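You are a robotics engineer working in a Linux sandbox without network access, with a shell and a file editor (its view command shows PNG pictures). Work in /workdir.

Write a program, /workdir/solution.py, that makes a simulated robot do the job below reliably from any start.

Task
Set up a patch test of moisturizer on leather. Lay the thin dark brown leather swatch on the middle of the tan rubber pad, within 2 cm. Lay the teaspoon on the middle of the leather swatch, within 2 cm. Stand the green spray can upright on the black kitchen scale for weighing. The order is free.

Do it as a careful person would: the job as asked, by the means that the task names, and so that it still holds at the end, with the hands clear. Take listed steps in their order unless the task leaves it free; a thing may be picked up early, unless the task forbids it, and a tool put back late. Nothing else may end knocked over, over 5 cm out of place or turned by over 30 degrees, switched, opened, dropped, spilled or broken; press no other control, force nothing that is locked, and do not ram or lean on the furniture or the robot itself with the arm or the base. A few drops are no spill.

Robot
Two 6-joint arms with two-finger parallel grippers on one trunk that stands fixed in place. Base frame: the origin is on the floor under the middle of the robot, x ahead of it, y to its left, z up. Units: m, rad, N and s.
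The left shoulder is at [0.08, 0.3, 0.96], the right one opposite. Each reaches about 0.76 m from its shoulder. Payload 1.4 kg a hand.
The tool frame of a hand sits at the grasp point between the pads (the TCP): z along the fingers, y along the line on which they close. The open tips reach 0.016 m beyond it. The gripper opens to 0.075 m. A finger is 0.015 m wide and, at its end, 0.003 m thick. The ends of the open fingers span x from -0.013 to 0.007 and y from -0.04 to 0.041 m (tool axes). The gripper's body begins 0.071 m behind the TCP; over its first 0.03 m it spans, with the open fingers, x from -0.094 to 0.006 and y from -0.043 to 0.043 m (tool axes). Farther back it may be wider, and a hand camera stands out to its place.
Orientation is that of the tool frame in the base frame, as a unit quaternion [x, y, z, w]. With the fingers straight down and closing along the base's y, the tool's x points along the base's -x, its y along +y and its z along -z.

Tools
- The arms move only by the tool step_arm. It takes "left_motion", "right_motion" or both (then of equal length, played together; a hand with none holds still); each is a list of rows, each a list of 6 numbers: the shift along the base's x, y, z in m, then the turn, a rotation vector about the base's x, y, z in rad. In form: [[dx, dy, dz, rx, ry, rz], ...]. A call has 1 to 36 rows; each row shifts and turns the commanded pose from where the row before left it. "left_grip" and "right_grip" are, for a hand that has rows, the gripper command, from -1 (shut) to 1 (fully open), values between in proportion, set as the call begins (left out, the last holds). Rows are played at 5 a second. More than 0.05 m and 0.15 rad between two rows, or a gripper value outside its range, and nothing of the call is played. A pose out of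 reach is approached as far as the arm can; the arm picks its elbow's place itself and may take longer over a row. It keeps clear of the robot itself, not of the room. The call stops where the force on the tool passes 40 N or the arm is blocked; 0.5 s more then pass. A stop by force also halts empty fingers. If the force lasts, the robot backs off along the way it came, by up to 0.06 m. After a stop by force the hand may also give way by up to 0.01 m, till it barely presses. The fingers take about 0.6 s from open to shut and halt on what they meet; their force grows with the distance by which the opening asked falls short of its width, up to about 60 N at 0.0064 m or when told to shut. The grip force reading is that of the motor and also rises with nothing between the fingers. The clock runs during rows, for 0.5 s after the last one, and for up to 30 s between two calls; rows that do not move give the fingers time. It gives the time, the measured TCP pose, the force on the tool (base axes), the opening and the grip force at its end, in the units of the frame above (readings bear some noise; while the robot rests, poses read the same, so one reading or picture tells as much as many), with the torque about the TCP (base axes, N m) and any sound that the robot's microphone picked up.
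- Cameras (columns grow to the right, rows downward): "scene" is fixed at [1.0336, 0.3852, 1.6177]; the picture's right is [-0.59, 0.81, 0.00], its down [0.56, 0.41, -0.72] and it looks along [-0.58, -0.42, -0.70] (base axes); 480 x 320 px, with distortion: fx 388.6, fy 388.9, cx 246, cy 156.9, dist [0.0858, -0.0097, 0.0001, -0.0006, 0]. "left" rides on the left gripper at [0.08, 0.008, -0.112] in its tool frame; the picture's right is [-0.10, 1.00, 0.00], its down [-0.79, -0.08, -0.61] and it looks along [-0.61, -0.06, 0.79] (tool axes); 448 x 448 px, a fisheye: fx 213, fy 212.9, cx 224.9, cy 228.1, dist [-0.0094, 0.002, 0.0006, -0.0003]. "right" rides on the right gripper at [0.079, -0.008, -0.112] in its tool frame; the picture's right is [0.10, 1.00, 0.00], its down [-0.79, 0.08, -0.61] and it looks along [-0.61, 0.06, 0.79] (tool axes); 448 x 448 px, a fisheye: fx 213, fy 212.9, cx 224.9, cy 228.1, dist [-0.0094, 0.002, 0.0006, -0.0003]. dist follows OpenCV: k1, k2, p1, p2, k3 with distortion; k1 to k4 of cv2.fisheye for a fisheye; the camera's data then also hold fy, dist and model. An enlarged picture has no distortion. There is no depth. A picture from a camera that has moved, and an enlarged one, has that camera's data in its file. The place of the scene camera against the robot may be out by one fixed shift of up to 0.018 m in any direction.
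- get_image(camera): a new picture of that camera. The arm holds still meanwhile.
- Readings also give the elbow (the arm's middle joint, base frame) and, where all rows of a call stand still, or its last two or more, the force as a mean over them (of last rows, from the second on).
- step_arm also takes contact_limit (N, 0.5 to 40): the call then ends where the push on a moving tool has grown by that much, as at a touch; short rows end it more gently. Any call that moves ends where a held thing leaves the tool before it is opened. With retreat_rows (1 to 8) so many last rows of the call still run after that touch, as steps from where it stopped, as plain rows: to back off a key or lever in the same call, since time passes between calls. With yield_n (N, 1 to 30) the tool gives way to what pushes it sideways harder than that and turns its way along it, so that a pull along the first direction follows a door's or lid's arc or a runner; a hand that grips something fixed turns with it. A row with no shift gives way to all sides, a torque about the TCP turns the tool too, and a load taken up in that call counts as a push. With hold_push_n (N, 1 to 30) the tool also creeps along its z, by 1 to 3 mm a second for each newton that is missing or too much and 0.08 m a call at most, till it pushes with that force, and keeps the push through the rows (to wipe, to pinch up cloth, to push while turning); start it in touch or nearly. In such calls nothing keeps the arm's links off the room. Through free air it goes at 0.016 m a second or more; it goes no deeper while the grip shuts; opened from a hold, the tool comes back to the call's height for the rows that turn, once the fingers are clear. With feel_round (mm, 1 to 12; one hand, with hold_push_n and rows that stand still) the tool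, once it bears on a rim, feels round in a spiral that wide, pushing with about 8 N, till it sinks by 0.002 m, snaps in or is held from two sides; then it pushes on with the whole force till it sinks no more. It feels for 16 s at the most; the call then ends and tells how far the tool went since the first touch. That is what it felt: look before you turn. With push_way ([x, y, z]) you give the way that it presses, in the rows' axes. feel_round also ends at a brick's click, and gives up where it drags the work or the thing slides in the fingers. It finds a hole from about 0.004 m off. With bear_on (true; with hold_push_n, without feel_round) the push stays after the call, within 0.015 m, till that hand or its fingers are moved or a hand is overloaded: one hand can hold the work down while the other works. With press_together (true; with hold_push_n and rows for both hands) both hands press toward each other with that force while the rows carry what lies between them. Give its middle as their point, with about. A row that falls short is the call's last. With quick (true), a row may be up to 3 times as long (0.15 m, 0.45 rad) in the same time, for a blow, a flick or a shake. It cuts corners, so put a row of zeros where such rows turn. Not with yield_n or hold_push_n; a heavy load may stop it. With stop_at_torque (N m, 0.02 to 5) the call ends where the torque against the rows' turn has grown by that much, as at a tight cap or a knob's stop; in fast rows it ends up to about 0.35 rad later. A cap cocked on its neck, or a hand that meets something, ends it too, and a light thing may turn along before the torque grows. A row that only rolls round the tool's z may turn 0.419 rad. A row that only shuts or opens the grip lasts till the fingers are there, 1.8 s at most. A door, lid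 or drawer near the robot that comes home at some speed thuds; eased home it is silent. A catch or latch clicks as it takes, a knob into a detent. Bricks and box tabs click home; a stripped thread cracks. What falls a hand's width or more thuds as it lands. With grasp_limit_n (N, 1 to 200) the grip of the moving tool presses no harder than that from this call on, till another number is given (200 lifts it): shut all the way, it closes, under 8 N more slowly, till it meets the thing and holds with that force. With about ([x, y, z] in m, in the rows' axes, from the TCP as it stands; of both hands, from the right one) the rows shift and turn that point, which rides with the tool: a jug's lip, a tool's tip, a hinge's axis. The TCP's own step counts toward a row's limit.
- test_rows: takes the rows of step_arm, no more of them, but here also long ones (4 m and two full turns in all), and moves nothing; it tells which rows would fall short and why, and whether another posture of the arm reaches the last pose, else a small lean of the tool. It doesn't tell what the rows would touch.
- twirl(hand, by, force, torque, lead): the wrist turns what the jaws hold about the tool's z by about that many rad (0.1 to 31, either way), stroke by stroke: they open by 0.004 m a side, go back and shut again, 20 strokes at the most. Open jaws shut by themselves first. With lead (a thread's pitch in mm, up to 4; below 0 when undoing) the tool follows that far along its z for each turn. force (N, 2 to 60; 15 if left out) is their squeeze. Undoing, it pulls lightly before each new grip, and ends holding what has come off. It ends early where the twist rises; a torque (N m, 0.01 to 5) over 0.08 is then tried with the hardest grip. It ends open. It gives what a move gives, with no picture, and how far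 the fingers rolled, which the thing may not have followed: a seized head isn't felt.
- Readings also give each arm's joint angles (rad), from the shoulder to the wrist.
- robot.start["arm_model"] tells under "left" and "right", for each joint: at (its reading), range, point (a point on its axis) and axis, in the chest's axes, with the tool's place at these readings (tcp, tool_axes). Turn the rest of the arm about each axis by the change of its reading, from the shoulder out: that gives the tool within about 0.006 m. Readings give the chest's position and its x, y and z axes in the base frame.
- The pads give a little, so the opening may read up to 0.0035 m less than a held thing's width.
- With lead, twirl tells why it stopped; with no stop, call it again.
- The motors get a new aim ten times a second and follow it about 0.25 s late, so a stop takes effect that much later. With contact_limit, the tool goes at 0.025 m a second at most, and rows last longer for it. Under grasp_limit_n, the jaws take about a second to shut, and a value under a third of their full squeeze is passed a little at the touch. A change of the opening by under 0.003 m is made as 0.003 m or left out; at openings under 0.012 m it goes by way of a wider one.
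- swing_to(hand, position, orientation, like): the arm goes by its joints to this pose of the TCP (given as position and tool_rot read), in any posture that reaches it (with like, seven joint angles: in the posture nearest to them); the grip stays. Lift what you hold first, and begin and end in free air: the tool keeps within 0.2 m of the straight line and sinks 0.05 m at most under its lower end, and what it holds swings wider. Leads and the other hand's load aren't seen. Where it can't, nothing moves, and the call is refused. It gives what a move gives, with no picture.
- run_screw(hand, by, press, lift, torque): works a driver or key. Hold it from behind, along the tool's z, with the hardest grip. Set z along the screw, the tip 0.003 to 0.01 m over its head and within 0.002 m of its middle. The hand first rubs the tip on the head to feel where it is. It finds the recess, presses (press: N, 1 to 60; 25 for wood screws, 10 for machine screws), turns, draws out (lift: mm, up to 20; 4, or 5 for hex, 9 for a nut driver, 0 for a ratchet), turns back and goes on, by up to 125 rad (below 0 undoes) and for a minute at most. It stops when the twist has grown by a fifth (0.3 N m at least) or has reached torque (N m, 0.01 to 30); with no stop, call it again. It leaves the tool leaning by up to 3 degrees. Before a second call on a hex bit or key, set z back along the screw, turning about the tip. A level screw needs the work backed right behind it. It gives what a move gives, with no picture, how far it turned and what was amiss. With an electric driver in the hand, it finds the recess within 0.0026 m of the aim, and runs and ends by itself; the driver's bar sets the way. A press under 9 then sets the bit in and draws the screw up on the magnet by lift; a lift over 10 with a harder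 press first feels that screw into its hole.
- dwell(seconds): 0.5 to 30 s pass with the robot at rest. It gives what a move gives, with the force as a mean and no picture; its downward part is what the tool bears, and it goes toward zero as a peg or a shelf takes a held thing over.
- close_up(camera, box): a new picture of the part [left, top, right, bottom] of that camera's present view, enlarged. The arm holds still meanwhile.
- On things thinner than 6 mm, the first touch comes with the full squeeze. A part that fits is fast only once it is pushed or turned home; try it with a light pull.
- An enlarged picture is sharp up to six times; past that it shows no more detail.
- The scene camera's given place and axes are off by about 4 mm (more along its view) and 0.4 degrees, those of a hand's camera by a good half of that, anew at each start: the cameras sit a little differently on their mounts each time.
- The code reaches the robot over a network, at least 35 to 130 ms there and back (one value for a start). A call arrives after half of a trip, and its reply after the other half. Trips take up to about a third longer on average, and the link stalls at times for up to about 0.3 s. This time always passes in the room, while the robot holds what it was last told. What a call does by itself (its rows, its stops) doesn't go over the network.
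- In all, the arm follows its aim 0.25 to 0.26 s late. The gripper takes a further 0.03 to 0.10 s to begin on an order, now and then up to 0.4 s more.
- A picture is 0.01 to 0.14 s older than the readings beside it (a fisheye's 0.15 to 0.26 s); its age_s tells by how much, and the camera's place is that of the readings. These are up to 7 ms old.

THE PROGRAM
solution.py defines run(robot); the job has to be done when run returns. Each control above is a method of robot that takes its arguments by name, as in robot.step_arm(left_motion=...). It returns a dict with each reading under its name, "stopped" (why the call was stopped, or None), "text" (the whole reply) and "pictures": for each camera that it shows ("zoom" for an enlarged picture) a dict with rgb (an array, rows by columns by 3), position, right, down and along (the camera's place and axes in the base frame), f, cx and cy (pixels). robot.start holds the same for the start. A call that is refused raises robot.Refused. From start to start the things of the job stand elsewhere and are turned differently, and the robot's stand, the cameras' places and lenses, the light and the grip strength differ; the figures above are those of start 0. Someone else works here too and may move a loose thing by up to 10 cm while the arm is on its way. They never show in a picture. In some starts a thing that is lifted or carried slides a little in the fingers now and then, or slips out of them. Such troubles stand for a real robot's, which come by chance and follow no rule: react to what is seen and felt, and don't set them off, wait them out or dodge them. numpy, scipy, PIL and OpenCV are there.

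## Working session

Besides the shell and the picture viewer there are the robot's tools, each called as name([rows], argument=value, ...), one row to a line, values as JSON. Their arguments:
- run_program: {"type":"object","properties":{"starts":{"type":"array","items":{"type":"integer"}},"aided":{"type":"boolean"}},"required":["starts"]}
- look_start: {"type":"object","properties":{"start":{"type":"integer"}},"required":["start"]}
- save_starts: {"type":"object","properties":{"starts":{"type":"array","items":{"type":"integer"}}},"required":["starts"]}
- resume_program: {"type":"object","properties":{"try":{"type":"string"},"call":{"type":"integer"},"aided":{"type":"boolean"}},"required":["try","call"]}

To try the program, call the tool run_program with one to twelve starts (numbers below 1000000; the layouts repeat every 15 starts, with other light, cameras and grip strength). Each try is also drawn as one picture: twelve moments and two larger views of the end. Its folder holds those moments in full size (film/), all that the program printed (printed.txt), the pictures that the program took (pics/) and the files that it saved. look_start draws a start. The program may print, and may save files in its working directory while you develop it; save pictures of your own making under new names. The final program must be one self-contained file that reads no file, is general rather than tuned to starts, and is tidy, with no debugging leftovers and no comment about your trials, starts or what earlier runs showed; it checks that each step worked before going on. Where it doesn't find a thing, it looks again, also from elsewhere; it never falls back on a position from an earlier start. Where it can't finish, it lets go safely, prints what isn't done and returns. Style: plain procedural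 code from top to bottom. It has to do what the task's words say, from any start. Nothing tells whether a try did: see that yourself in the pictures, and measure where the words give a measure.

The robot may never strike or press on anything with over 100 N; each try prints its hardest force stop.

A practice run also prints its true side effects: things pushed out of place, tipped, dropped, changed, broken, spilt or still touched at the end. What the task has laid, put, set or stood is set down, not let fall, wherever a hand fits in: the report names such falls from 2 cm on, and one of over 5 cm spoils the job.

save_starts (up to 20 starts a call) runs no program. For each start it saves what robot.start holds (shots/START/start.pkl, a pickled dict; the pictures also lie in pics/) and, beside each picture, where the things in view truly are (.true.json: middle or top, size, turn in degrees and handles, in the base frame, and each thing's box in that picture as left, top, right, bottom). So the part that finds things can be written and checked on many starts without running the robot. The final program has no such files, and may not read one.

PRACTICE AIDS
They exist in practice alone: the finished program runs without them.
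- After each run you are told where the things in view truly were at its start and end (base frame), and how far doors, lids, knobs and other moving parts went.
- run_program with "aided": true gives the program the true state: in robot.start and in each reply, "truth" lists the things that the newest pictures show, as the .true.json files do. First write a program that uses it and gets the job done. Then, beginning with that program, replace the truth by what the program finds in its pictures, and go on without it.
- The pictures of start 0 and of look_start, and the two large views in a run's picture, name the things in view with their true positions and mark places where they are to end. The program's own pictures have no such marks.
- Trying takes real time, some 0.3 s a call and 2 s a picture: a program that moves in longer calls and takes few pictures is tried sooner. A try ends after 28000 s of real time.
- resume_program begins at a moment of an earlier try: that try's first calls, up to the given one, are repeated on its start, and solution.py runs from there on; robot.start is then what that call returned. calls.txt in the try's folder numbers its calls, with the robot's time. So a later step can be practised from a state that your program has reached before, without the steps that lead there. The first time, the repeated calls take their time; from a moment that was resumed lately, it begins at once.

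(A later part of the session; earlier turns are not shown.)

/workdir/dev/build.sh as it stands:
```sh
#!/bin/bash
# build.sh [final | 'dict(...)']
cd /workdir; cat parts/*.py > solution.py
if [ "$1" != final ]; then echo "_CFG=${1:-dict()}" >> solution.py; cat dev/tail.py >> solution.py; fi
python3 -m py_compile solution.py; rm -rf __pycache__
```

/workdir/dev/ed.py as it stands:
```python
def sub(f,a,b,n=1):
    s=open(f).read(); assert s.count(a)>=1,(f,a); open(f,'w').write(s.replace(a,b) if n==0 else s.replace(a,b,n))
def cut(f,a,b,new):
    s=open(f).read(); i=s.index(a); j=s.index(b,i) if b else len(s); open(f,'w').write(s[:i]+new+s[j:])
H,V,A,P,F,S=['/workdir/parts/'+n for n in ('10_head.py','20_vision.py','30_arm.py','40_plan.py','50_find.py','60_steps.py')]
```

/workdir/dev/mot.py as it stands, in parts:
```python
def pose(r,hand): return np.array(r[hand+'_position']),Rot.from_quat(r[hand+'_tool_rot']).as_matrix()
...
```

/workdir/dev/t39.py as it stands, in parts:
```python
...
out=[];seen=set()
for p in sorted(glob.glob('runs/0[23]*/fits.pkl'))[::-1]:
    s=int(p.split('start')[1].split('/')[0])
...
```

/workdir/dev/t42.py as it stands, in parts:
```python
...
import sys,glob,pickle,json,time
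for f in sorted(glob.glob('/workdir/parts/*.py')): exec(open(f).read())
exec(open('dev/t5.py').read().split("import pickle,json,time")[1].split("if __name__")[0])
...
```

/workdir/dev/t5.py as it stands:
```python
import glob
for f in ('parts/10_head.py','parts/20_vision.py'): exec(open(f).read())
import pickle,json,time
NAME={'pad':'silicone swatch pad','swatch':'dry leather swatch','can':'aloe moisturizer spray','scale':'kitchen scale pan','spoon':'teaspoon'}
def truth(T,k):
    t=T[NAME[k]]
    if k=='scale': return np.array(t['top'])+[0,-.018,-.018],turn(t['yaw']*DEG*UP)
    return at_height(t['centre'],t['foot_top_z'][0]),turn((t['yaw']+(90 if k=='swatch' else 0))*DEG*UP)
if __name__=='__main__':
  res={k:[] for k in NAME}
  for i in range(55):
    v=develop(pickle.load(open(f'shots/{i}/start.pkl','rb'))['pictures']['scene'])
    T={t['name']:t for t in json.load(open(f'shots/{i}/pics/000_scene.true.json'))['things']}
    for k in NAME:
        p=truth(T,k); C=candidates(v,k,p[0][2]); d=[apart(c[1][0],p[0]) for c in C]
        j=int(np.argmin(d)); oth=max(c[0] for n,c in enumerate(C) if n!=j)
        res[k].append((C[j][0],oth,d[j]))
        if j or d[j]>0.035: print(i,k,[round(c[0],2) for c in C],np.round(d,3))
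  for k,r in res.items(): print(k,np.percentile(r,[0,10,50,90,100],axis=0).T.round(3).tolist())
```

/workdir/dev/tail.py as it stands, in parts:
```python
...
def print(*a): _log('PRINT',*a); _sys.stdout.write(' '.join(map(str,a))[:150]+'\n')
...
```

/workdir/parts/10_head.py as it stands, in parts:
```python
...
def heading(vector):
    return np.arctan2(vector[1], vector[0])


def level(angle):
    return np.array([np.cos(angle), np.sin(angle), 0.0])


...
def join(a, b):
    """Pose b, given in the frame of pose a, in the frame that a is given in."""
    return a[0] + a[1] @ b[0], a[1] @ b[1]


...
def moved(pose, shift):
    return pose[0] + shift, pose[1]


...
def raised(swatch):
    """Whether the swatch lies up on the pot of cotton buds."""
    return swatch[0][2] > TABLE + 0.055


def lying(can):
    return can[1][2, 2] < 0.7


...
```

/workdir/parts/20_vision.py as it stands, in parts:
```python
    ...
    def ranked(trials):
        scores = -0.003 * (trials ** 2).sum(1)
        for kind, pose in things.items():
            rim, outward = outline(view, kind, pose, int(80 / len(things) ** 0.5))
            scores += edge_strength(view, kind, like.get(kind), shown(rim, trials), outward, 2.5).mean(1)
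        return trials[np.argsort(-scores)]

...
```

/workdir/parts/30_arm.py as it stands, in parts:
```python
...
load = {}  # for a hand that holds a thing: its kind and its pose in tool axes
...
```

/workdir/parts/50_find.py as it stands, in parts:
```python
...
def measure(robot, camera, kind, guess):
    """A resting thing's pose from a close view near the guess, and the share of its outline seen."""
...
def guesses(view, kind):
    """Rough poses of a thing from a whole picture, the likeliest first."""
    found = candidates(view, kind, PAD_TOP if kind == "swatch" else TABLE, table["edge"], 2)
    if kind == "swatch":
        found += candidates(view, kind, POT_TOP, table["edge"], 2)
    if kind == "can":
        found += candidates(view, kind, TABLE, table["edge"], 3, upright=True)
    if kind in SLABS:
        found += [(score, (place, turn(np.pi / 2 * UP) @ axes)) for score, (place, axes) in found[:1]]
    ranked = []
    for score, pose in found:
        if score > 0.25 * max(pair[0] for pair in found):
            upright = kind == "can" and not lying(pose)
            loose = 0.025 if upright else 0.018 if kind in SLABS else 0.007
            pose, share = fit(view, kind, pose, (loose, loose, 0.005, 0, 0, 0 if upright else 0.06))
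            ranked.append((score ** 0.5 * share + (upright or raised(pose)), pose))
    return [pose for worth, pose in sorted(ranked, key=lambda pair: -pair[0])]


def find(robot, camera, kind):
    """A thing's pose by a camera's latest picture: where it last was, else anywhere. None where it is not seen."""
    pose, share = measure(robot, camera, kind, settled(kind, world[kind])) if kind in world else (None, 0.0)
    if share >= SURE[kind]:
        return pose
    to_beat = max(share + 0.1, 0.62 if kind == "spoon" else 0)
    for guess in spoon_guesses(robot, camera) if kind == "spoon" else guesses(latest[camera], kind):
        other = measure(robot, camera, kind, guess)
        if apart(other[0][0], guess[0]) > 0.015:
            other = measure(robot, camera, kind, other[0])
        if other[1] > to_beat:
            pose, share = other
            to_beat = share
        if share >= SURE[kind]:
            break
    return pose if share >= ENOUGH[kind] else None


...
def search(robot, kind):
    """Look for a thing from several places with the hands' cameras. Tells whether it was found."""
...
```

run_program(starts=[26,41,531,532,536,521], aided=true)

```text
start 26: the program ran to its end; ended at 21 s after 16 calls; force stops 0; side effects: none; picture: runs/035_start26/film.png
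truly, at the start (base frame, m): dry leather swatch middle [0.61, -0.17, 1.01], turned -90.0 degrees; silicone swatch pad middle [0.552, 0.13, 0.92], turned 92.0 degrees; teaspoon middle [0.526, 0.309, 0.921], turned 0.0 degrees; aloe moisturizer spray middle [0.559, -0.279, 1.009], turned 1.0 degrees; kitchen scale pan top [0.796, -0.132, 0.932], turned 0.0 degrees; cotton bud pot middle [0.61, -0.17, 0.961], turned -90.0 degrees; aloe spray collar middle [0.559, -0.279, 1.111], turned to 0.0 degrees (shut 0.0, open 35.0); aloe spray button middle [0.559, -0.279, 1.126], slid to -0.0 (shut 0.0, open 0.004); envelope middle [0.845, 0.285, 0.914], its own corners [[0.755, 0.38, 0.914], [0.837, 0.154, 0.917], [0.935, 0.19, 0.917], [0.853, 0.416, 0.914]], 100% lying open
truly, at the end (base frame, m): dry leather swatch middle [0.61, -0.17, 1.01], turned -90.0 degrees; silicone swatch pad middle [0.552, 0.13, 0.92], turned 92.0 degrees; teaspoon middle [0.526, 0.309, 0.921], turned 0.0 degrees; aloe moisturizer spray middle [0.559, -0.279, 1.009], turned 1.0 degrees; kitchen scale pan top [0.796, -0.132, 0.932], turned 0.0 degrees; aloe spray collar middle [0.559, -0.279, 1.111], turned to 0.0 degrees (shut 0.0, open 35.0); aloe spray button middle [0.559, -0.279, 1.126], slid to -0.0 (shut 0.0, open 0.004); cotton bud pot middle [0.61, -0.17, 0.961], turned -90.0 degrees
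truly, parts that move: aloe spray collar turns from 0 (shut) to 35 (open) degrees: 0 at the start, 0 to 0 on the way, 0 at the end; aloe spray button slides from 0 (shut) to 4 (open) mm: -0 at the start, -0 to -0 on the way, -0 at the end

start 41: the program ran to its end; ended at 20 s after 16 calls; force stops 0; side effects: none; picture: runs/035_start41/film.png
truly, at the start (base frame, m): dry leather swatch middle [0.61, -0.17, 1.01], turned -90.0 degrees; silicone swatch pad middle [0.552, 0.13, 0.92], turned 92.0 degrees; teaspoon middle [0.526, 0.309, 0.921], turned 0.0 degrees; aloe moisturizer spray middle [0.559, -0.279, 1.009], turned 1.0 degrees; kitchen scale pan top [0.796, -0.132, 0.932], turned 0.0 degrees; cotton bud pot middle [0.61, -0.17, 0.961], turned -90.0 degrees; aloe spray collar middle [0.559, -0.279, 1.111], turned to 0.0 degrees (shut 0.0, open 35.0); aloe spray button middle [0.559, -0.279, 1.126], slid to -0.0 (shut 0.0, open 0.004); envelope middle [0.845, 0.285, 0.914], its own corners [[0.755, 0.38, 0.914], [0.837, 0.154, 0.917], [0.935, 0.19, 0.917], [0.853, 0.416, 0.914]], 100% lying open
truly, at the end (base frame, m): dry leather swatch middle [0.61, -0.17, 1.01], turned -90.0 degrees; silicone swatch pad middle [0.552, 0.13, 0.92], turned 92.0 degrees; teaspoon middle [0.526, 0.309, 0.921], turned 0.0 degrees; aloe moisturizer spray middle [0.559, -0.279, 1.009], turned 1.0 degrees; kitchen scale pan top [0.796, -0.132, 0.932], turned 0.0 degrees; aloe spray collar middle [0.559, -0.279, 1.111], turned to 0.0 degrees (shut 0.0, open 35.0); aloe spray button middle [0.559, -0.279, 1.126], slid to -0.0 (shut 0.0, open 0.004); cotton bud pot middle [0.61, -0.17, 0.961], turned -90.0 degrees
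truly, parts that move: aloe spray collar turns from 0 (shut) to 35 (open) degrees: 0 at the start, 0 to 0 on the way, 0 at the end; aloe spray button slides from 0 (shut) to 4 (open) mm: -0 at the start, -0 to -0 on the way, -0 at the end

start 531: the program ran to its end; ended at 19 s after 16 calls; force stops 0; side effects: none; picture: runs/035_start531/film.png
truly, at the start (base frame, m): dry leather swatch middle [0.46, -0.12, 1.01], turned -90.0 degrees; silicone swatch pad middle [0.438, 0.092, 0.92], turned 22.0 degrees; teaspoon middle [0.449, 0.321, 0.921], turned 0.0 degrees; aloe moisturizer spray middle [0.462, -0.291, 1.009], turned 63.0 degrees; kitchen scale pan top [0.714, -0.082, 0.932], turned 0.0 degrees; aloe spray collar middle [0.462, -0.291, 1.111], turned to 0.0 degrees (shut 0.0, open 35.0); aloe spray button middle [0.462, -0.291, 1.126], slid to -0.0 (shut 0.0, open 0.004); cotton bud pot middle [0.46, -0.12, 0.961], turned -90.0 degrees
truly, at the end (base frame, m): dry leather swatch middle [0.46, -0.12, 1.01], turned -90.0 degrees; silicone swatch pad middle [0.438, 0.092, 0.92], turned 22.0 degrees; teaspoon middle [0.449, 0.321, 0.921], turned 0.0 degrees; aloe moisturizer spray middle [0.462, -0.291, 1.009], turned 63.0 degrees; kitchen scale pan top [0.714, -0.082, 0.932], turned 0.0 degrees; aloe spray collar middle [0.462, -0.291, 1.111], turned to 0.0 degrees (shut 0.0, open 35.0); aloe spray button middle [0.462, -0.291, 1.126], slid to -0.0 (shut 0.0, open 0.004); cotton bud pot middle [0.46, -0.12, 0.961], turned -90.0 degrees; envelope middle [0.695, 0.335, 0.914], its own corners [[0.605, 0.43, 0.914], [0.687, 0.204, 0.917], [0.785, 0.24, 0.917], [0.703, 0.466, 0.914]], 100% lying open
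truly, parts that move: aloe spray collar turns from 0 (shut) to 35 (open) degrees: 0 at the start, 0 to 0 on the way, 0 at the end; aloe spray button slides from 0 (shut) to 4 (open) mm: -0 at the start, -0 to -0 on the way, -0 at the end

start 532: the program ran to its end; ended at 20 s after 11 calls; force stops 0; side effects: none; picture: runs/035_start532/film.png
truly, at the start (base frame, m): dry leather swatch middle [0.61, -0.27, 1.01], turned -90.0 degrees; silicone swatch pad middle [0.549, -0.07, 0.92], turned 80.0 degrees; teaspoon middle [0.561, 0.15, 0.921], turned 0.0 degrees; aloe moisturizer spray middle [0.612, -0.43, 1.009], turned 142.0 degrees; kitchen scale pan top [0.83, -0.186, 0.932], turned 0.0 degrees; cotton bud pot middle [0.61, -0.27, 0.961], turned -90.0 degrees; aloe spray collar middle [0.612, -0.43, 1.111], turned to 0.0 degrees (shut 0.0, open 35.0); aloe spray button middle [0.612, -0.43, 1.126], slid to -0.0 (shut 0.0, open 0.004); kitchen scale middle [0.83, -0.204, 0.923], turned 0.0 degrees
truly, at the end (base frame, m): dry leather swatch middle [0.61, -0.27, 1.01], turned -90.0 degrees; silicone swatch pad middle [0.549, -0.07, 0.92], turned 80.0 degrees; teaspoon middle [0.561, 0.15, 0.921], turned 0.0 degrees; aloe moisturizer spray middle [0.612, -0.43, 1.009], turned 142.0 degrees; kitchen scale pan top [0.83, -0.186, 0.932], turned 0.0 degrees; aloe spray collar middle [0.612, -0.43, 1.111], turned to 0.0 degrees (shut 0.0, open 35.0); aloe spray button middle [0.612, -0.43, 1.126], slid to -0.0 (shut 0.0, open 0.004); cotton bud pot middle [0.61, -0.27, 0.961], turned -90.0 degrees
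truly, parts that move: aloe spray collar turns from 0 (shut) to 35 (open) degrees: 0 at the start, 0 to 0 on the way, 0 at the end; aloe spray button slides from 0 (shut) to 4 (open) mm: -0 at the start, -0 to -0 on the way, -0 at the end

start 536: the program ran to its end; ended at 22 s after 16 calls; force stops 0; side effects: none; picture: runs/035_start536/film.png
truly, at the start (base frame, m): dry leather swatch middle [0.61, -0.17, 1.01], turned -90.0 degrees; silicone swatch pad middle [0.552, 0.13, 0.92], turned 92.0 degrees; teaspoon middle [0.526, 0.309, 0.921], turned 0.0 degrees; aloe moisturizer spray middle [0.559, -0.279, 1.009], turned 1.0 degrees; kitchen scale pan top [0.796, -0.132, 0.932], turned 0.0 degrees; cotton bud pot middle [0.61, -0.17, 0.961], turned -90.0 degrees; aloe spray collar middle [0.559, -0.279, 1.111], turned to 0.0 degrees (shut 0.0, open 35.0); aloe spray button middle [0.559, -0.279, 1.126], slid to -0.0 (shut 0.0, open 0.004); envelope middle [0.845, 0.285, 0.914], its own corners [[0.755, 0.38, 0.914], [0.837, 0.154, 0.917], [0.935, 0.19, 0.917], [0.853, 0.416, 0.914]], 100% lying open
truly, at the end (base frame, m): dry leather swatch middle [0.61, -0.17, 1.01], turned -90.0 degrees; silicone swatch pad middle [0.552, 0.13, 0.92], turned 92.0 degrees; teaspoon middle [0.526, 0.309, 0.921], turned 0.0 degrees; aloe moisturizer spray middle [0.559, -0.279, 1.009], turned 1.0 degrees; kitchen scale pan top [0.796, -0.132, 0.932], turned 0.0 degrees; aloe spray collar middle [0.559, -0.279, 1.111], turned to 0.0 degrees (shut 0.0, open 35.0); aloe spray button middle [0.559, -0.279, 1.126], slid to -0.0 (shut 0.0, open 0.004); cotton bud pot middle [0.61, -0.17, 0.961], turned -90.0 degrees
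truly, parts that move: aloe spray collar turns from 0 (shut) to 35 (open) degrees: 0 at the start, 0 to 0 on the way, 0 at the end; aloe spray button slides from 0 (shut) to 4 (open) mm: -0 at the start, -0 to -0 on the way, -0 at the end

start 521: the program ran to its end; ended at 22 s after 16 calls; force stops 0; side effects: none; picture: runs/035_start521/film.png
truly, at the start (base frame, m): dry leather swatch middle [0.61, -0.17, 1.01], turned -90.0 degrees; silicone swatch pad middle [0.552, 0.13, 0.92], turned 92.0 degrees; teaspoon middle [0.526, 0.309, 0.921], turned 0.0 degrees; aloe moisturizer spray middle [0.559, -0.279, 1.009], turned 1.0 degrees; kitchen scale pan top [0.796, -0.132, 0.932], turned 0.0 degrees; cotton bud pot middle [0.61, -0.17, 0.961], turned -90.0 degrees; aloe spray collar middle [0.559, -0.279, 1.111], turned to 0.0 degrees (shut 0.0, open 35.0); aloe spray button middle [0.559, -0.279, 1.126], slid to -0.0 (shut 0.0, open 0.004)
truly, at the end (base frame, m): dry leather swatch middle [0.61, -0.17, 1.01], turned -90.0 degrees; silicone swatch pad middle [0.552, 0.13, 0.92], turned 92.0 degrees; teaspoon middle [0.526, 0.309, 0.921], turned 0.0 degrees; aloe moisturizer spray middle [0.559, -0.279, 1.009], turned 1.0 degrees; kitchen scale pan top [0.796, -0.132, 0.932], turned 0.0 degrees; aloe spray collar middle [0.559, -0.279, 1.111], turned to 0.0 degrees (shut 0.0, open 35.0); aloe spray button middle [0.559, -0.279, 1.126], slid to -0.0 (shut 0.0, open 0.004); cotton bud pot middle [0.61, -0.17, 0.961], turned -90.0 degrees
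truly, parts that move: aloe spray collar turns from 0 (shut) to 35 (open) degrees: 0 at the start, 0 to 0 on the way, 0 at the end; aloe spray button slides from 0 (shut) to 4 (open) mm: -0 at the start, -0 to -0 on the way, -0 at the end
```

```bash
cd /workdir && for s in 26 41 531 532 536 521; do echo == $s; grep "JOB\| can=" runs/035_start$s/log.txt | sed 's/zoom find>measure>fit_either_way//; s/ rot=.*//' | cut -c1-150; done
```

```text
== 26
  fit#4  can=0.62 at [566 -263 915] d=[0 4 0]
  fit#5  can=0.17 at [523 -383 914] d=[-2 1 1]
  fit#6  can=0.28 at [528 -372 921] d=[-2 -1 5]
  fit#7  can=0.49 at [436 -623 932] d=[3 4 -2]
  fit#8  can=0.65 at [511 -426 936] d=[4 -1 4]
  fit#9  can=0.68 at [514 -419 939] d=[0 -0 -1]
  fit#10  can=0.48 at [439 -614 936] d=[3 0 -3]
  fit#11  can=0.57 at [472 -522 952] d=[-4 -5 7]
  fit#12  can=0.61 at [546 -328 959] d=[-4 -1 7]
  fit#13  can=0.57 at [527 -362 937] d=[-7 -1 -3]
  fit#14  can=0.54 at [459 -559 935] d=[5 -0 -2]
JOB swatch {'pad': '[556 140 914]', 'scale': '[800 -136 914]', 'swatch': '[615 -158 1009]', 'pot': '[615 -158 914]', 'can': '[514 -418 940]', 'spoon':
== 41
  fit#4  can=0.62 at [559 -255 912] d=[0 3 -2]
  fit#5  can=0.25 at [507 -357 913] d=[-0 2 0]
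  fit#6  can=0.25 at [513 -346 920] d=[-2 -1 4]
  fit#7  can=0.58 at [445 -473 959] d=[-1 -9 14]
  fit#8  can=0.50 at [544 -286 974] d=[8 -3 15]
  fit#9  can=0.62 at [430 -504 942] d=[-1 -4 2]
  fit#10  can=0.51 at [522 -318 950] d=[4 -5 8]
  fit#11  can=0.58 at [423 -518 932] d=[0 5 -7]
  fit#12  can=0.54 at [514 -334 938] d=[3 -7 5]
  fit#13  can=0.58 at [428 -508 939] d=[-1 -1 -1]
  fit#14  can=0.54 at [518 -323 947] d=[1 -6 8]
JOB swatch {'pad': '[553 150 914]', 'scale': '[794 -128 914]', 'swatch': '[609 -147 1009]', 'pot': '[609 -147 914]', 'can': '[428 -508 940]', 'spoon':
== 531
  fit#4  can=0.72 at [457 -275 918] d=[-1 3 0]
  fit#5  can=0.48 at [444 -340 892] d=[2 19 -21]
  fit#6  can=0.71 at [454 -287 913] d=[1 8 -1]
  fit#7  can=0.72 at [459 -262 923] d=[-2 0 0]
  fit#8  can=0.71 at [456 -277 917] d=[1 3 3]
  fit#9  can=0.48 at [404 -502 950] d=[-6 -1 0]
  fit#10  can=0.53 at [455 -297 962] d=[-7 3 11]
  fit#11  can=0.52 at [448 -340 936] d=[2 -0 -4]
  fit#12  can=0.46 at [395 -542 931] d=[6 -0 -5]
  fit#13  can=0.36 at [374 -804 954] d=[-1 -1 4]
  fit#14  can=0.43 at [390 -597 956] d=[10 -3 2]
  fit#15  can=0.39 at [381 -634 939] d=[-0 1 -1]
  fit#16  can=0.35 at [354 -842 936] d=[5 0 -3]
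JOB swatch {'pad': '[431 97 914]', 'scale': '[706 -93 914]', 'swatch': '[452 -114 1009]', 'pot': '[452 -114 914]', 'can': '[455 -283 914]', 'spoon': '
== 532
  fit#4  can=0.65 at [577 -457 890] d=[4 17 -22]
  fit#5  can=0.75 at [596 -409 912] d=[1 4 -2]
JOB swatch {'pad': '[532 -57 914]', 'scale': '[811 -187 914]', 'swatch': '[594 -253 1009]', 'pot': '[594 -253 914]', 'can': '[597 -406 914]', 'spoon':
== 536
  fit#4  can=0.60 at [562 -265 912] d=[0 4 -0]
  fit#5  can=0.30 at [534 -382 917] d=[1 1 2]
  fit#6  can=0.21 at [531 -393 910] d=[0 1 0]
  fit#7  can=0.40 at [509 -489 941] d=[-2 -1 4]
  fit#8  can=0.41 at [559 -287 946] d=[-1 -1 5]
  fit#9  can=0.36 at [558 -297 941] d=[1 0 1]
  fit#10  can=0.40 at [499 -496 937] d=[8 0 -4]
  fit#11  can=0.28 at [452 -770 940] d=[4 0 -1]
  fit#12  can=0.36 at [485 -563 942] d=[5 -2 2]
  fit#13  can=0.35 at [485 -566 941] d=[1 1 1]
  fit#14  can=0.28 at [447 -772 938] d=[2 0 -3]
JOB swatch {'pad': '[554 145 914]', 'scale': '[798 -131 914]', 'swatch': '[612 -153 1009]', 'pot': '[612 -153 914]', 'can': '[562 -262 914]', 'spoon':
== 521
  fit#4  can=0.62 at [561 -285 912] d=[3 6 0]
  fit#5  can=0.60 at [573 -267 920] d=[-0 1 0]
  fit#6  can=0.27 at [495 -400 913] d=[-0 -3 -0]
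  fit#7  can=0.38 at [414 -518 955] d=[-2 1 11]
  fit#8  can=0.51 at [527 -345 960] d=[-9 3 5]
  fit#9  can=0.51 at [506 -381 937] d=[1 0 -3]
  fit#10  can=0.44 at [398 -559 941] d=[-2 4 4]
  fit#11  can=0.37 at [456 -464 957] d=[0 -0 5]
  fit#12  can=0.40 at [559 -286 972] d=[-5 -2 14]
  fit#13  can=0.48 at [523 -352 955] d=[-2 -9 15]
  fit#14  can=0.44 at [413 -533 956] d=[-3 0 1]
JOB swatch {'pad': '[558 135 914]', 'scale': '[805 -144 914]', 'swatch': '[617 -168 1009]', 'pot': '[617 -168 914]', 'can': '[564 -281 914]', 'spoon':
```

```bash
cd /workdir && python3 - <<'E'
import glob,pickle,re
for f in sorted(glob.glob('/workdir/parts/*.py')): exec(open(f).read())
for p in sorted(glob.glob('runs/*/log.txt')):
    L=open(p).read()
    if not re.search(r'TRUE can \[[^\]]*\] \S+ (8\d|9\d)',L): continue
    try: F=pickle.load(open(p.replace('log.txt','fits.pkl'),'rb'))
    except Exception: F=None
    out=[];ly=False
    for l in L.split('\n'):
        m=re.search(r'TRUE can \[[^\]]*\] \S+ (\S+)',l)
        if m: ly=m.group(1)!='None' and float(m.group(1))>60
        m=re.search(r'fit#(\d+) zoom find\S* can=(\S+) at \[\S+ \S+ (\d+)',l)
        if m and ly:
            t='?' if F is None else 'L' if lying(F[int(m.group(1))]['things']['can']) else 'U'
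            out.append(t+m.group(2))
        if l.startswith('JOB') and ly: out.append('|')
    print(p,' '.join(out[:40]))
E
```

```text
runs/010_start4/log.txt 
runs/017_start8/log.txt | | | | | | |
runs/017_start9/log.txt | |
runs/020_start12/log.txt U0.04 U0.17 U0.17 U0.15 U0.19 L0.47 L0.93 L0.95 L0.49 | L0.97 L0.52 | L0.99 L0.51 |
runs/020_start4/log.txt U0.05 U0.19 U0.16 U0.16 L0.18 L0.26 L0.26 L0.19 L0.14 L0.17 L0.15 L0.15 | L0.41 L0.25 U0.10 U0.16 U0.13 L0.13 L0.18 L0.17 L0.18 L0.17 L0.23 L0.26 L0.19 | L0.92 L0.51 |
runs/020_start8/log.txt U0.12 U0.16 U0.14 U0.13 L0.59 L0.59 L0.61 L0.80 | L0.67 L0.53 U0.17 U0.13 U0.12 U0.14 L0.64 L0.53 L0.67 L0.51 L0.67 L0.48 L0.67 L0.50 |
runs/020_start9/log.txt U0.04 U0.18 U0.11 U0.13 U0.11 L0.56 L0.82 L0.98 L0.52 | L1.00 L0.53 | L0.13 L0.15 U0.12 U0.15 U0.11 L0.45 L0.93 L0.93 L0.44 | L0.92 L0.41 | L0.92 L0.50 | L0.94 L0.41 | L0.93 L0.49 | L0.93 L0.49 | L0.93 L0.44
```

```bash
cd /workdir && python3 - <<'E'
exec(open('dev/ed.py').read())
sub(F,'''            ranked.append((score ** 0.5 * share + (upright or raised(pose)), pose))
''','''            ranked.append((score ** 0.5 * share + (upright or raised(pose)), pose))
            if upright:  # with its foot hidden, it stands nearer than it seems
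                ranked.append((1, moved(pose, 0.06 * level(heading(view["position"] - pose[0])))))
''')
sub(F,'''        other = measure(robot, camera, kind, guess)
        if apart''','''        if kind == "can" and lying(guess) and share > 0.4 and not lying(pose):
            break  # the upper part of a standing can looks much like a lying one
        other = measure(robot, camera, kind, guess)
        if apart''')
E
sed -n '/^def guesses/,/^def note/p' parts/50_find.py; time python3 dev/t42.py can; dev/build.sh
```

```text
def guesses(view, kind):
    """Rough poses of a thing from a whole picture, the likeliest first."""
    found = candidates(view, kind, PAD_TOP if kind == "swatch" else TABLE, table["edge"], 2)
    if kind == "swatch":
        found += candidates(view, kind, POT_TOP, table["edge"], 2)
    if kind == "can":
        found += candidates(view, kind, TABLE, table["edge"], 3, upright=True)
    if kind in SLABS:
        found += [(score, (place, turn(np.pi / 2 * UP) @ axes)) for score, (place, axes) in found[:1]]
    ranked = []
    for score, pose in found:
        if score > 0.25 * max(pair[0] for pair in found):
            upright = kind == "can" and not lying(pose)
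            loose = 0.025 if upright else 0.018 if kind in SLABS else 0.007
            pose, share = fit(view, kind, pose, (loose, loose, 0.005, 0, 0, 0 if upright else 0.06))
            ranked.append((score ** 0.5 * share + (upright or raised(pose)), pose))
            if upright:  # with its foot hidden, it stands nearer than it seems
                ranked.append((1, moved(pose, 0.06 * level(heading(view["position"] - pose[0])))))
    return [pose for worth, pose in sorted(ranked, key=lambda pair: -pair[0])]


def find(robot, camera, kind):
    """A thing's pose by a camera's latest picture: where it last was, else anywhere. None where it is not seen."""
    pose, share = measure(robot, camera, kind, settled(kind, world[kind])) if kind in world else (None, 0.0)
    if share >= SURE[kind]:
        return pose
    to_beat = max(share + 0.1, 0.62 if kind == "spoon" else 0)
    for guess in spoon_guesses(robot, camera) if kind == "spoon" else guesses(latest[camera], kind):
        if kind == "can" and lying(guess) and share > 0.4 and not lying(pose):
            break  # the upper part of a standing can looks much like a lying one
        other = measure(robot, camera, kind, guess)
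        if apart(other[0][0], guess[0]) > 0.015:
            other = measure(robot, camera, kind, other[0])
        if other[1] > to_beat:
            pose, share = other
            to_beat = share
        if share >= SURE[kind]:
            break
    return pose if share >= ENOUGH[kind] else None


def note(kind, pose):
can [[0.002, 0.005, 0.015, 0.034, 9.0], [0.0, 0.0, 0.0, 0.0, 0.0], [0.0, 0.667, 0.85, 0.96, 0.992], [0.0, 0.0, 0.0, 0.029, 0.646]]
   21 6 [0.72 0.77 1.63] [0.038 0.    0.75  0.   ]
   28 13 [0.91 0.67 2.06] [0.033 0.    0.709 0.   ]
   37 7 [1.25 0.39 1.52] [0.035 0.    0.883 0.   ]
   50 5 [1.08 0.84 1.74] [0.033 0.    0.892 0.   ]
   504 9 [1.1  0.6  1.56] [0.038 0.    0.817 0.   ]
   544 4 [0.84 0.59 1.59] [0.035 0.    0.9   0.   ]
   545 5 [0.18 0.49 1.81] [0.039 0.    0.957 0.   ]
   559 4 [ 0.   -0.55  1.7 ] [9.    0.    0.    0.646]
real	2m17.551s
user	4m7.884s
sys	0m13.462s
```

run_program(starts=[525,47,513,26,41,531,532,504], aided=true)

```text
start 525: the program ran to its end; ended at 189 s after 155 calls; force stops 0; side effects: none; picture: runs/036_start525/film.png
truly, at the start (base frame, m): dry leather swatch middle [0.61, -0.07, 1.01], turned -90.0 degrees; silicone swatch pad middle [0.522, 0.104, 0.92], turned 172.0 degrees; teaspoon middle [0.616, 0.264, 0.921], turned 0.0 degrees; aloe moisturizer spray middle [0.666, -0.235, 1.009], turned 87.0 degrees; kitchen scale pan top [0.744, -0.032, 0.932], turned 0.0 degrees; cotton bud pot middle [0.61, -0.07, 0.961], turned -90.0 degrees; aloe spray collar middle [0.666, -0.235, 1.111], turned to 0.0 degrees (shut 0.0, open 35.0); aloe spray button middle [0.666, -0.235, 1.126], slid to -0.0 (shut 0.0, open 0.004); kitchen scale middle [0.744, -0.05, 0.923], turned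 0.0 degrees
truly, at the end (base frame, m): dry leather swatch middle [0.52, 0.105, 0.927], turned -79.0 degrees; silicone swatch pad middle [0.522, 0.104, 0.92], turned 172.0 degrees; teaspoon middle [0.529, 0.103, 0.935], turned -10.0 degrees; aloe moisturizer spray middle [0.733, -0.042, 1.027], turned 131.0 degrees; kitchen scale pan top [0.744, -0.032, 0.932], turned 0.0 degrees
truly, parts that move: aloe spray collar turns from 0 (shut) to 35 (open) degrees: 0 at the start, 0 to 0 on the way, 0 at the end; aloe spray button slides from 0 (shut) to 4 (open) mm: -0 at the start, -0 to -0 on the way, -0 at the end; kitchen scale tare button slides from 0 (shut) to 2 (open) mm: -0 at the start, -0 to -0 on the way, -0 at the end

start 47: the program ran to its end; ended at 181 s after 148 calls; force stops 0; side effects: none; picture: runs/036_start47/film.png
truly, at the start (base frame, m): dry leather swatch middle [0.46, -0.12, 1.01], turned -90.0 degrees; silicone swatch pad middle [0.466, 0.029, 0.92], turned 97.0 degrees; teaspoon middle [0.442, 0.189, 0.921], turned 0.0 degrees; aloe moisturizer spray middle [0.473, -0.283, 1.009], turned -141.0 degrees; kitchen scale pan top [0.68, -0.135, 0.932], turned 0.0 degrees; aloe spray collar middle [0.473, -0.283, 1.111], turned to 0.0 degrees (shut 0.0, open 35.0); aloe spray button middle [0.473, -0.283, 1.126], slid to -0.0 (shut 0.0, open 0.004); envelope middle [0.695, 0.335, 0.914], its own corners [[0.605, 0.43, 0.914], [0.687, 0.204, 0.917], [0.785, 0.24, 0.917], [0.703, 0.466, 0.914]], 100% lying open; cotton bud pot middle [0.46, -0.12, 0.961], turned -90.0 degrees
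truly, at the end (base frame, m): dry leather swatch middle [0.464, 0.028, 0.927], turned -76.0 degrees; silicone swatch pad middle [0.466, 0.029, 0.92], turned 97.0 degrees; teaspoon middle [0.465, 0.027, 0.935], turned -13.0 degrees; aloe moisturizer spray middle [0.687, -0.136, 1.027], turned -128.0 degrees; kitchen scale pan top [0.68, -0.135, 0.932], turned 0.0 degrees; envelope middle [0.695, 0.335, 0.914], its own corners [[0.605, 0.43, 0.914], [0.687, 0.204, 0.917], [0.785, 0.24, 0.917], [0.703, 0.466, 0.914]], 100% lying open; cotton bud pot middle [0.46, -0.12, 0.962], turned -90.0 degrees
truly, parts that move: aloe spray collar turns from 0 (shut) to 35 (open) degrees: 0 at the start, 0 to 0 on the way, 0 at the end; aloe spray button slides from 0 (shut) to 4 (open) mm: -0 at the start, -0 to -0 on the way, -0 at the end; kitchen scale tare button slides from 0 (shut) to 2 (open) mm: -0 at the start, -0 to -0 on the way, -0 at the end

start 513: the program ran to its end; ended at 173 s after 135 calls; force stops 0; side effects: none; picture: runs/036_start513/film.png
truly, at the start (base frame, m): dry leather swatch middle [0.61, -0.07, 1.01], turned -90.0 degrees; silicone swatch pad middle [0.54, 0.117, 0.92], turned -82.0 degrees; teaspoon middle [0.561, 0.407, 0.921], turned 0.0 degrees; aloe moisturizer spray middle [0.561, -0.272, 1.009], turned 38.0 degrees; kitchen scale pan top [0.751, -0.032, 0.932], turned 0.0 degrees; aloe spray collar middle [0.561, -0.272, 1.111], turned to 0.0 degrees (shut 0.0, open 35.0); aloe spray button middle [0.561, -0.272, 1.126], slid to -0.0 (shut 0.0, open 0.004); cotton bud pot middle [0.61, -0.07, 0.961], turned -90.0 degrees
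truly, at the end (base frame, m): dry leather swatch middle [0.535, 0.124, 0.927], turned -81.0 degrees; silicone swatch pad middle [0.54, 0.117, 0.92], turned -82.0 degrees; teaspoon middle [0.535, 0.123, 0.935], turned -12.0 degrees; aloe moisturizer spray middle [0.74, -0.061, 1.027], turned 77.0 degrees; kitchen scale pan top [0.751, -0.032, 0.932], turned 0.0 degrees; cotton bud pot middle [0.61, -0.07, 0.962], turned -90.0 degrees
truly, parts that move: aloe spray collar turns from 0 (shut) to 35 (open) degrees: 0 at the start, 0 to 0 on the way, 0 at the end; aloe spray button slides from 0 (shut) to 4 (open) mm: -0 at the start, -0 to -0 on the way, -0 at the end; kitchen scale tare button slides from 0 (shut) to 2 (open) mm: -0 at the start, -0 to -0 on the way, -0 at the end

start 26: the program ran to its end; ended at 211 s after 175 calls; force stops 0; side effects: none; picture: runs/036_start26/film.png
truly, at the start (base frame, m): dry leather swatch middle [0.61, -0.17, 1.01], turned -90.0 degrees; silicone swatch pad middle [0.552, 0.13, 0.92], turned 92.0 degrees; teaspoon middle [0.526, 0.309, 0.921], turned 0.0 degrees; aloe moisturizer spray middle [0.559, -0.279, 1.009], turned 1.0 degrees; kitchen scale pan top [0.796, -0.132, 0.932], turned 0.0 degrees; cotton bud pot middle [0.61, -0.17, 0.961], turned -90.0 degrees; aloe spray collar middle [0.559, -0.279, 1.111], turned to 0.0 degrees (shut 0.0, open 35.0); aloe spray button middle [0.559, -0.279, 1.126], slid to -0.0 (shut 0.0, open 0.004); envelope middle [0.845, 0.285, 0.914], its own corners [[0.755, 0.38, 0.914], [0.837, 0.154, 0.917], [0.935, 0.19, 0.917], [0.853, 0.416, 0.914]], 100% lying open
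truly, at the end (base frame, m): dry leather swatch middle [0.552, 0.128, 0.927], turned -78.0 degrees; silicone swatch pad middle [0.552, 0.13, 0.92], turned 92.0 degrees; teaspoon middle [0.555, 0.127, 0.935], turned -19.0 degrees; aloe moisturizer spray middle [0.79, -0.16, 1.027], turned 28.0 degrees; kitchen scale pan top [0.796, -0.132, 0.932], turned 0.0 degrees; cotton bud pot middle [0.61, -0.17, 0.962], turned -90.0 degrees
truly, parts that move: aloe spray collar turns from 0 (shut) to 35 (open) degrees: 0 at the start, 0 to 0 on the way, 0 at the end; aloe spray button slides from 0 (shut) to 4 (open) mm: -0 at the start, -0 to -0 on the way, -0 at the end; kitchen scale tare button slides from 0 (shut) to 2 (open) mm: -0 at the start, -0 to -0 on the way, -0 at the end
the can has slid down in the fingers

start 41: the program ran to its end; ended at 179 s after 149 calls; force stops 0; side effects: none; picture: runs/036_start41/film.png
truly, at the start (base frame, m): dry leather swatch middle [0.61, -0.17, 1.01], turned -90.0 degrees; silicone swatch pad middle [0.552, 0.13, 0.92], turned 92.0 degrees; teaspoon middle [0.526, 0.309, 0.921], turned 0.0 degrees; aloe moisturizer spray middle [0.559, -0.279, 1.009], turned 1.0 degrees; kitchen scale pan top [0.796, -0.132, 0.932], turned 0.0 degrees; cotton bud pot middle [0.61, -0.17, 0.961], turned -90.0 degrees; aloe spray collar middle [0.559, -0.279, 1.111], turned to 0.0 degrees (shut 0.0, open 35.0); aloe spray button middle [0.559, -0.279, 1.126], slid to -0.0 (shut 0.0, open 0.004); envelope middle [0.845, 0.285, 0.914], its own corners [[0.755, 0.38, 0.914], [0.837, 0.154, 0.917], [0.935, 0.19, 0.917], [0.853, 0.416, 0.914]], 100% lying open
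truly, at the end (base frame, m): dry leather swatch middle [0.553, 0.129, 0.927], turned -77.0 degrees; silicone swatch pad middle [0.552, 0.13, 0.92], turned 92.0 degrees; teaspoon middle [0.554, 0.123, 0.935], turned -19.0 degrees; aloe moisturizer spray middle [0.793, -0.153, 1.027], turned 31.0 degrees; kitchen scale pan top [0.796, -0.132, 0.932], turned 0.0 degrees; cotton bud pot middle [0.61, -0.17, 0.962], turned -90.0 degrees
truly, parts that move: aloe spray collar turns from 0 (shut) to 35 (open) degrees: 0 at the start, 0 to 0 on the way, 0 at the end; aloe spray button slides from 0 (shut) to 4 (open) mm: -0 at the start, -0 to -0 on the way, -0 at the end; kitchen scale tare button slides from 0 (shut) to 2 (open) mm: -0 at the start, -0 to -0 on the way, -0 at the end

start 531: the program ran to its end; ended at 220 s after 173 calls; force stops 0; side effects: none; picture: runs/036_start531/film.png
truly, at the start (base frame, m): dry leather swatch middle [0.46, -0.12, 1.01], turned -90.0 degrees; silicone swatch pad middle [0.438, 0.092, 0.92], turned 22.0 degrees; teaspoon middle [0.449, 0.321, 0.921], turned 0.0 degrees; aloe moisturizer spray middle [0.462, -0.291, 1.009], turned 63.0 degrees; kitchen scale pan top [0.714, -0.082, 0.932], turned 0.0 degrees; aloe spray collar middle [0.462, -0.291, 1.111], turned to 0.0 degrees (shut 0.0, open 35.0); aloe spray button middle [0.462, -0.291, 1.126], slid to -0.0 (shut 0.0, open 0.004); cotton bud pot middle [0.46, -0.12, 0.961], turned -90.0 degrees
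truly, at the end (base frame, m): dry leather swatch middle [0.439, 0.097, 0.927], turned -82.0 degrees; silicone swatch pad middle [0.438, 0.092, 0.92], turned 22.0 degrees; teaspoon middle [0.442, 0.098, 0.935], turned -18.0 degrees; aloe moisturizer spray middle [0.72, -0.084, 1.027], turned 83.0 degrees; kitchen scale pan top [0.714, -0.082, 0.932], turned 0.0 degrees; cotton bud pot middle [0.46, -0.12, 0.962], turned -90.0 degrees; envelope middle [0.695, 0.335, 0.914], its own corners [[0.605, 0.43, 0.914], [0.687, 0.204, 0.917], [0.785, 0.24, 0.917], [0.703, 0.466, 0.914]], 100% lying open
truly, parts that move: aloe spray collar turns from 0 (shut) to 35 (open) degrees: 0 at the start, 0 to 0 on the way, 0 at the end; aloe spray button slides from 0 (shut) to 4 (open) mm: -0 at the start, -0 to -0 on the way, -0 at the end; kitchen scale tare button slides from 0 (shut) to 2 (open) mm: -0 at the start, -0 to -0 on the way, -0 at the end

start 532: the program ran to its end; ended at 586 s after 412 calls; force stops 0; side effects: teaspoon was dropped, not set down; teaspoon was let fall 5 cm into its place; picture: runs/036_start532/film.png
truly, at the start (base frame, m): dry leather swatch middle [0.61, -0.27, 1.01], turned -90.0 degrees; silicone swatch pad middle [0.549, -0.07, 0.92], turned 80.0 degrees; teaspoon middle [0.561, 0.15, 0.921], turned 0.0 degrees; aloe moisturizer spray middle [0.612, -0.43, 1.009], turned 142.0 degrees; kitchen scale pan top [0.83, -0.186, 0.932], turned 0.0 degrees; cotton bud pot middle [0.61, -0.27, 0.961], turned -90.0 degrees; aloe spray collar middle [0.612, -0.43, 1.111], turned to 0.0 degrees (shut 0.0, open 35.0); aloe spray button middle [0.612, -0.43, 1.126], slid to -0.0 (shut 0.0, open 0.004); kitchen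 scale middle [0.83, -0.204, 0.923], turned 0.0 degrees
truly, at the end (base frame, m): dry leather swatch middle [0.55, -0.066, 0.927], turned -81.0 degrees; silicone swatch pad middle [0.549, -0.07, 0.92], turned 80.0 degrees; teaspoon middle [0.504, 0.053, 0.921], turned -20.0 degrees; aloe moisturizer spray middle [0.792, -0.185, 1.027], turned 159.0 degrees; kitchen scale pan top [0.83, -0.186, 0.932], turned 0.0 degrees; cotton bud pot middle [0.61, -0.27, 0.962], turned -90.0 degrees
truly, parts that move: aloe spray collar turns from 0 (shut) to 35 (open) degrees: 0 at the start, 0 to 0 on the way, 0 at the end; aloe spray button slides from 0 (shut) to 4 (open) mm: -0 at the start, -0 to -0 on the way, -0 at the end; kitchen scale tare button slides from 0 (shut) to 2 (open) mm: -0 at the start, -0 to -0 on the way, -0 at the end
the can has slid down in the fingers
the spoon has slipped out of the left hand
the spoon has slipped out of the left hand
the spoon has slipped out of the left hand
the left hand does not see the spoon where it should be
the left hand does not see the spoon where it should be
the left hand does not see the spoon where it should be
the left hand does not see the spoon where it should be
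the left hand does not see the spoon where it should be
the left hand does not see the spoon where it should be
the left hand does not see the spoon where it should be
Not done: the spoon on the swatch

start 504: the program ran to its end; ended at 180 s after 135 calls; force stops 0; side effects: none; picture: runs/036_start504/film.png
truly, at the start (base frame, m): dry leather swatch middle [0.51, -0.07, 1.01], turned -90.0 degrees; silicone swatch pad middle [0.512, 0.235, 0.92], turned -67.0 degrees; teaspoon middle [0.44, 0.449, 0.921], turned 0.0 degrees; aloe moisturizer spray middle [0.569, -0.302, 1.009], turned -76.0 degrees; kitchen scale pan top [0.73, 0.011, 0.932], turned 0.0 degrees; aloe spray collar middle [0.569, -0.302, 1.111], turned to 0.0 degrees (shut 0.0, open 35.0); aloe spray button middle [0.569, -0.302, 1.126], slid to -0.0 (shut 0.0, open 0.004); cotton bud pot middle [0.51, -0.07, 0.961], turned -90.0 degrees
truly, at the end (base frame, m): dry leather swatch middle [0.519, 0.241, 0.927], turned -61.0 degrees; silicone swatch pad middle [0.512, 0.235, 0.92], turned -67.0 degrees; teaspoon middle [0.52, 0.239, 0.935], turned -10.0 degrees; aloe moisturizer spray middle [0.718, -0.012, 1.027], turned -35.0 degrees; kitchen scale pan top [0.73, 0.011, 0.932], turned 0.0 degrees; cotton bud pot middle [0.51, -0.07, 0.962], turned -90.0 degrees
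truly, parts that move: aloe spray collar turns from 0 (shut) to 35 (open) degrees: 0 at the start, 0 to 0 on the way, 0 at the end; aloe spray button slides from 0 (shut) to 4 (open) mm: -0 at the start, -0 to -0 on the way, -0 at the end; kitchen scale tare button slides from 0 (shut) to 2 (open) mm: -0 at the start, -0 to -0 on the way, -0 at the end
the left hand does not see the spoon where it should be
```

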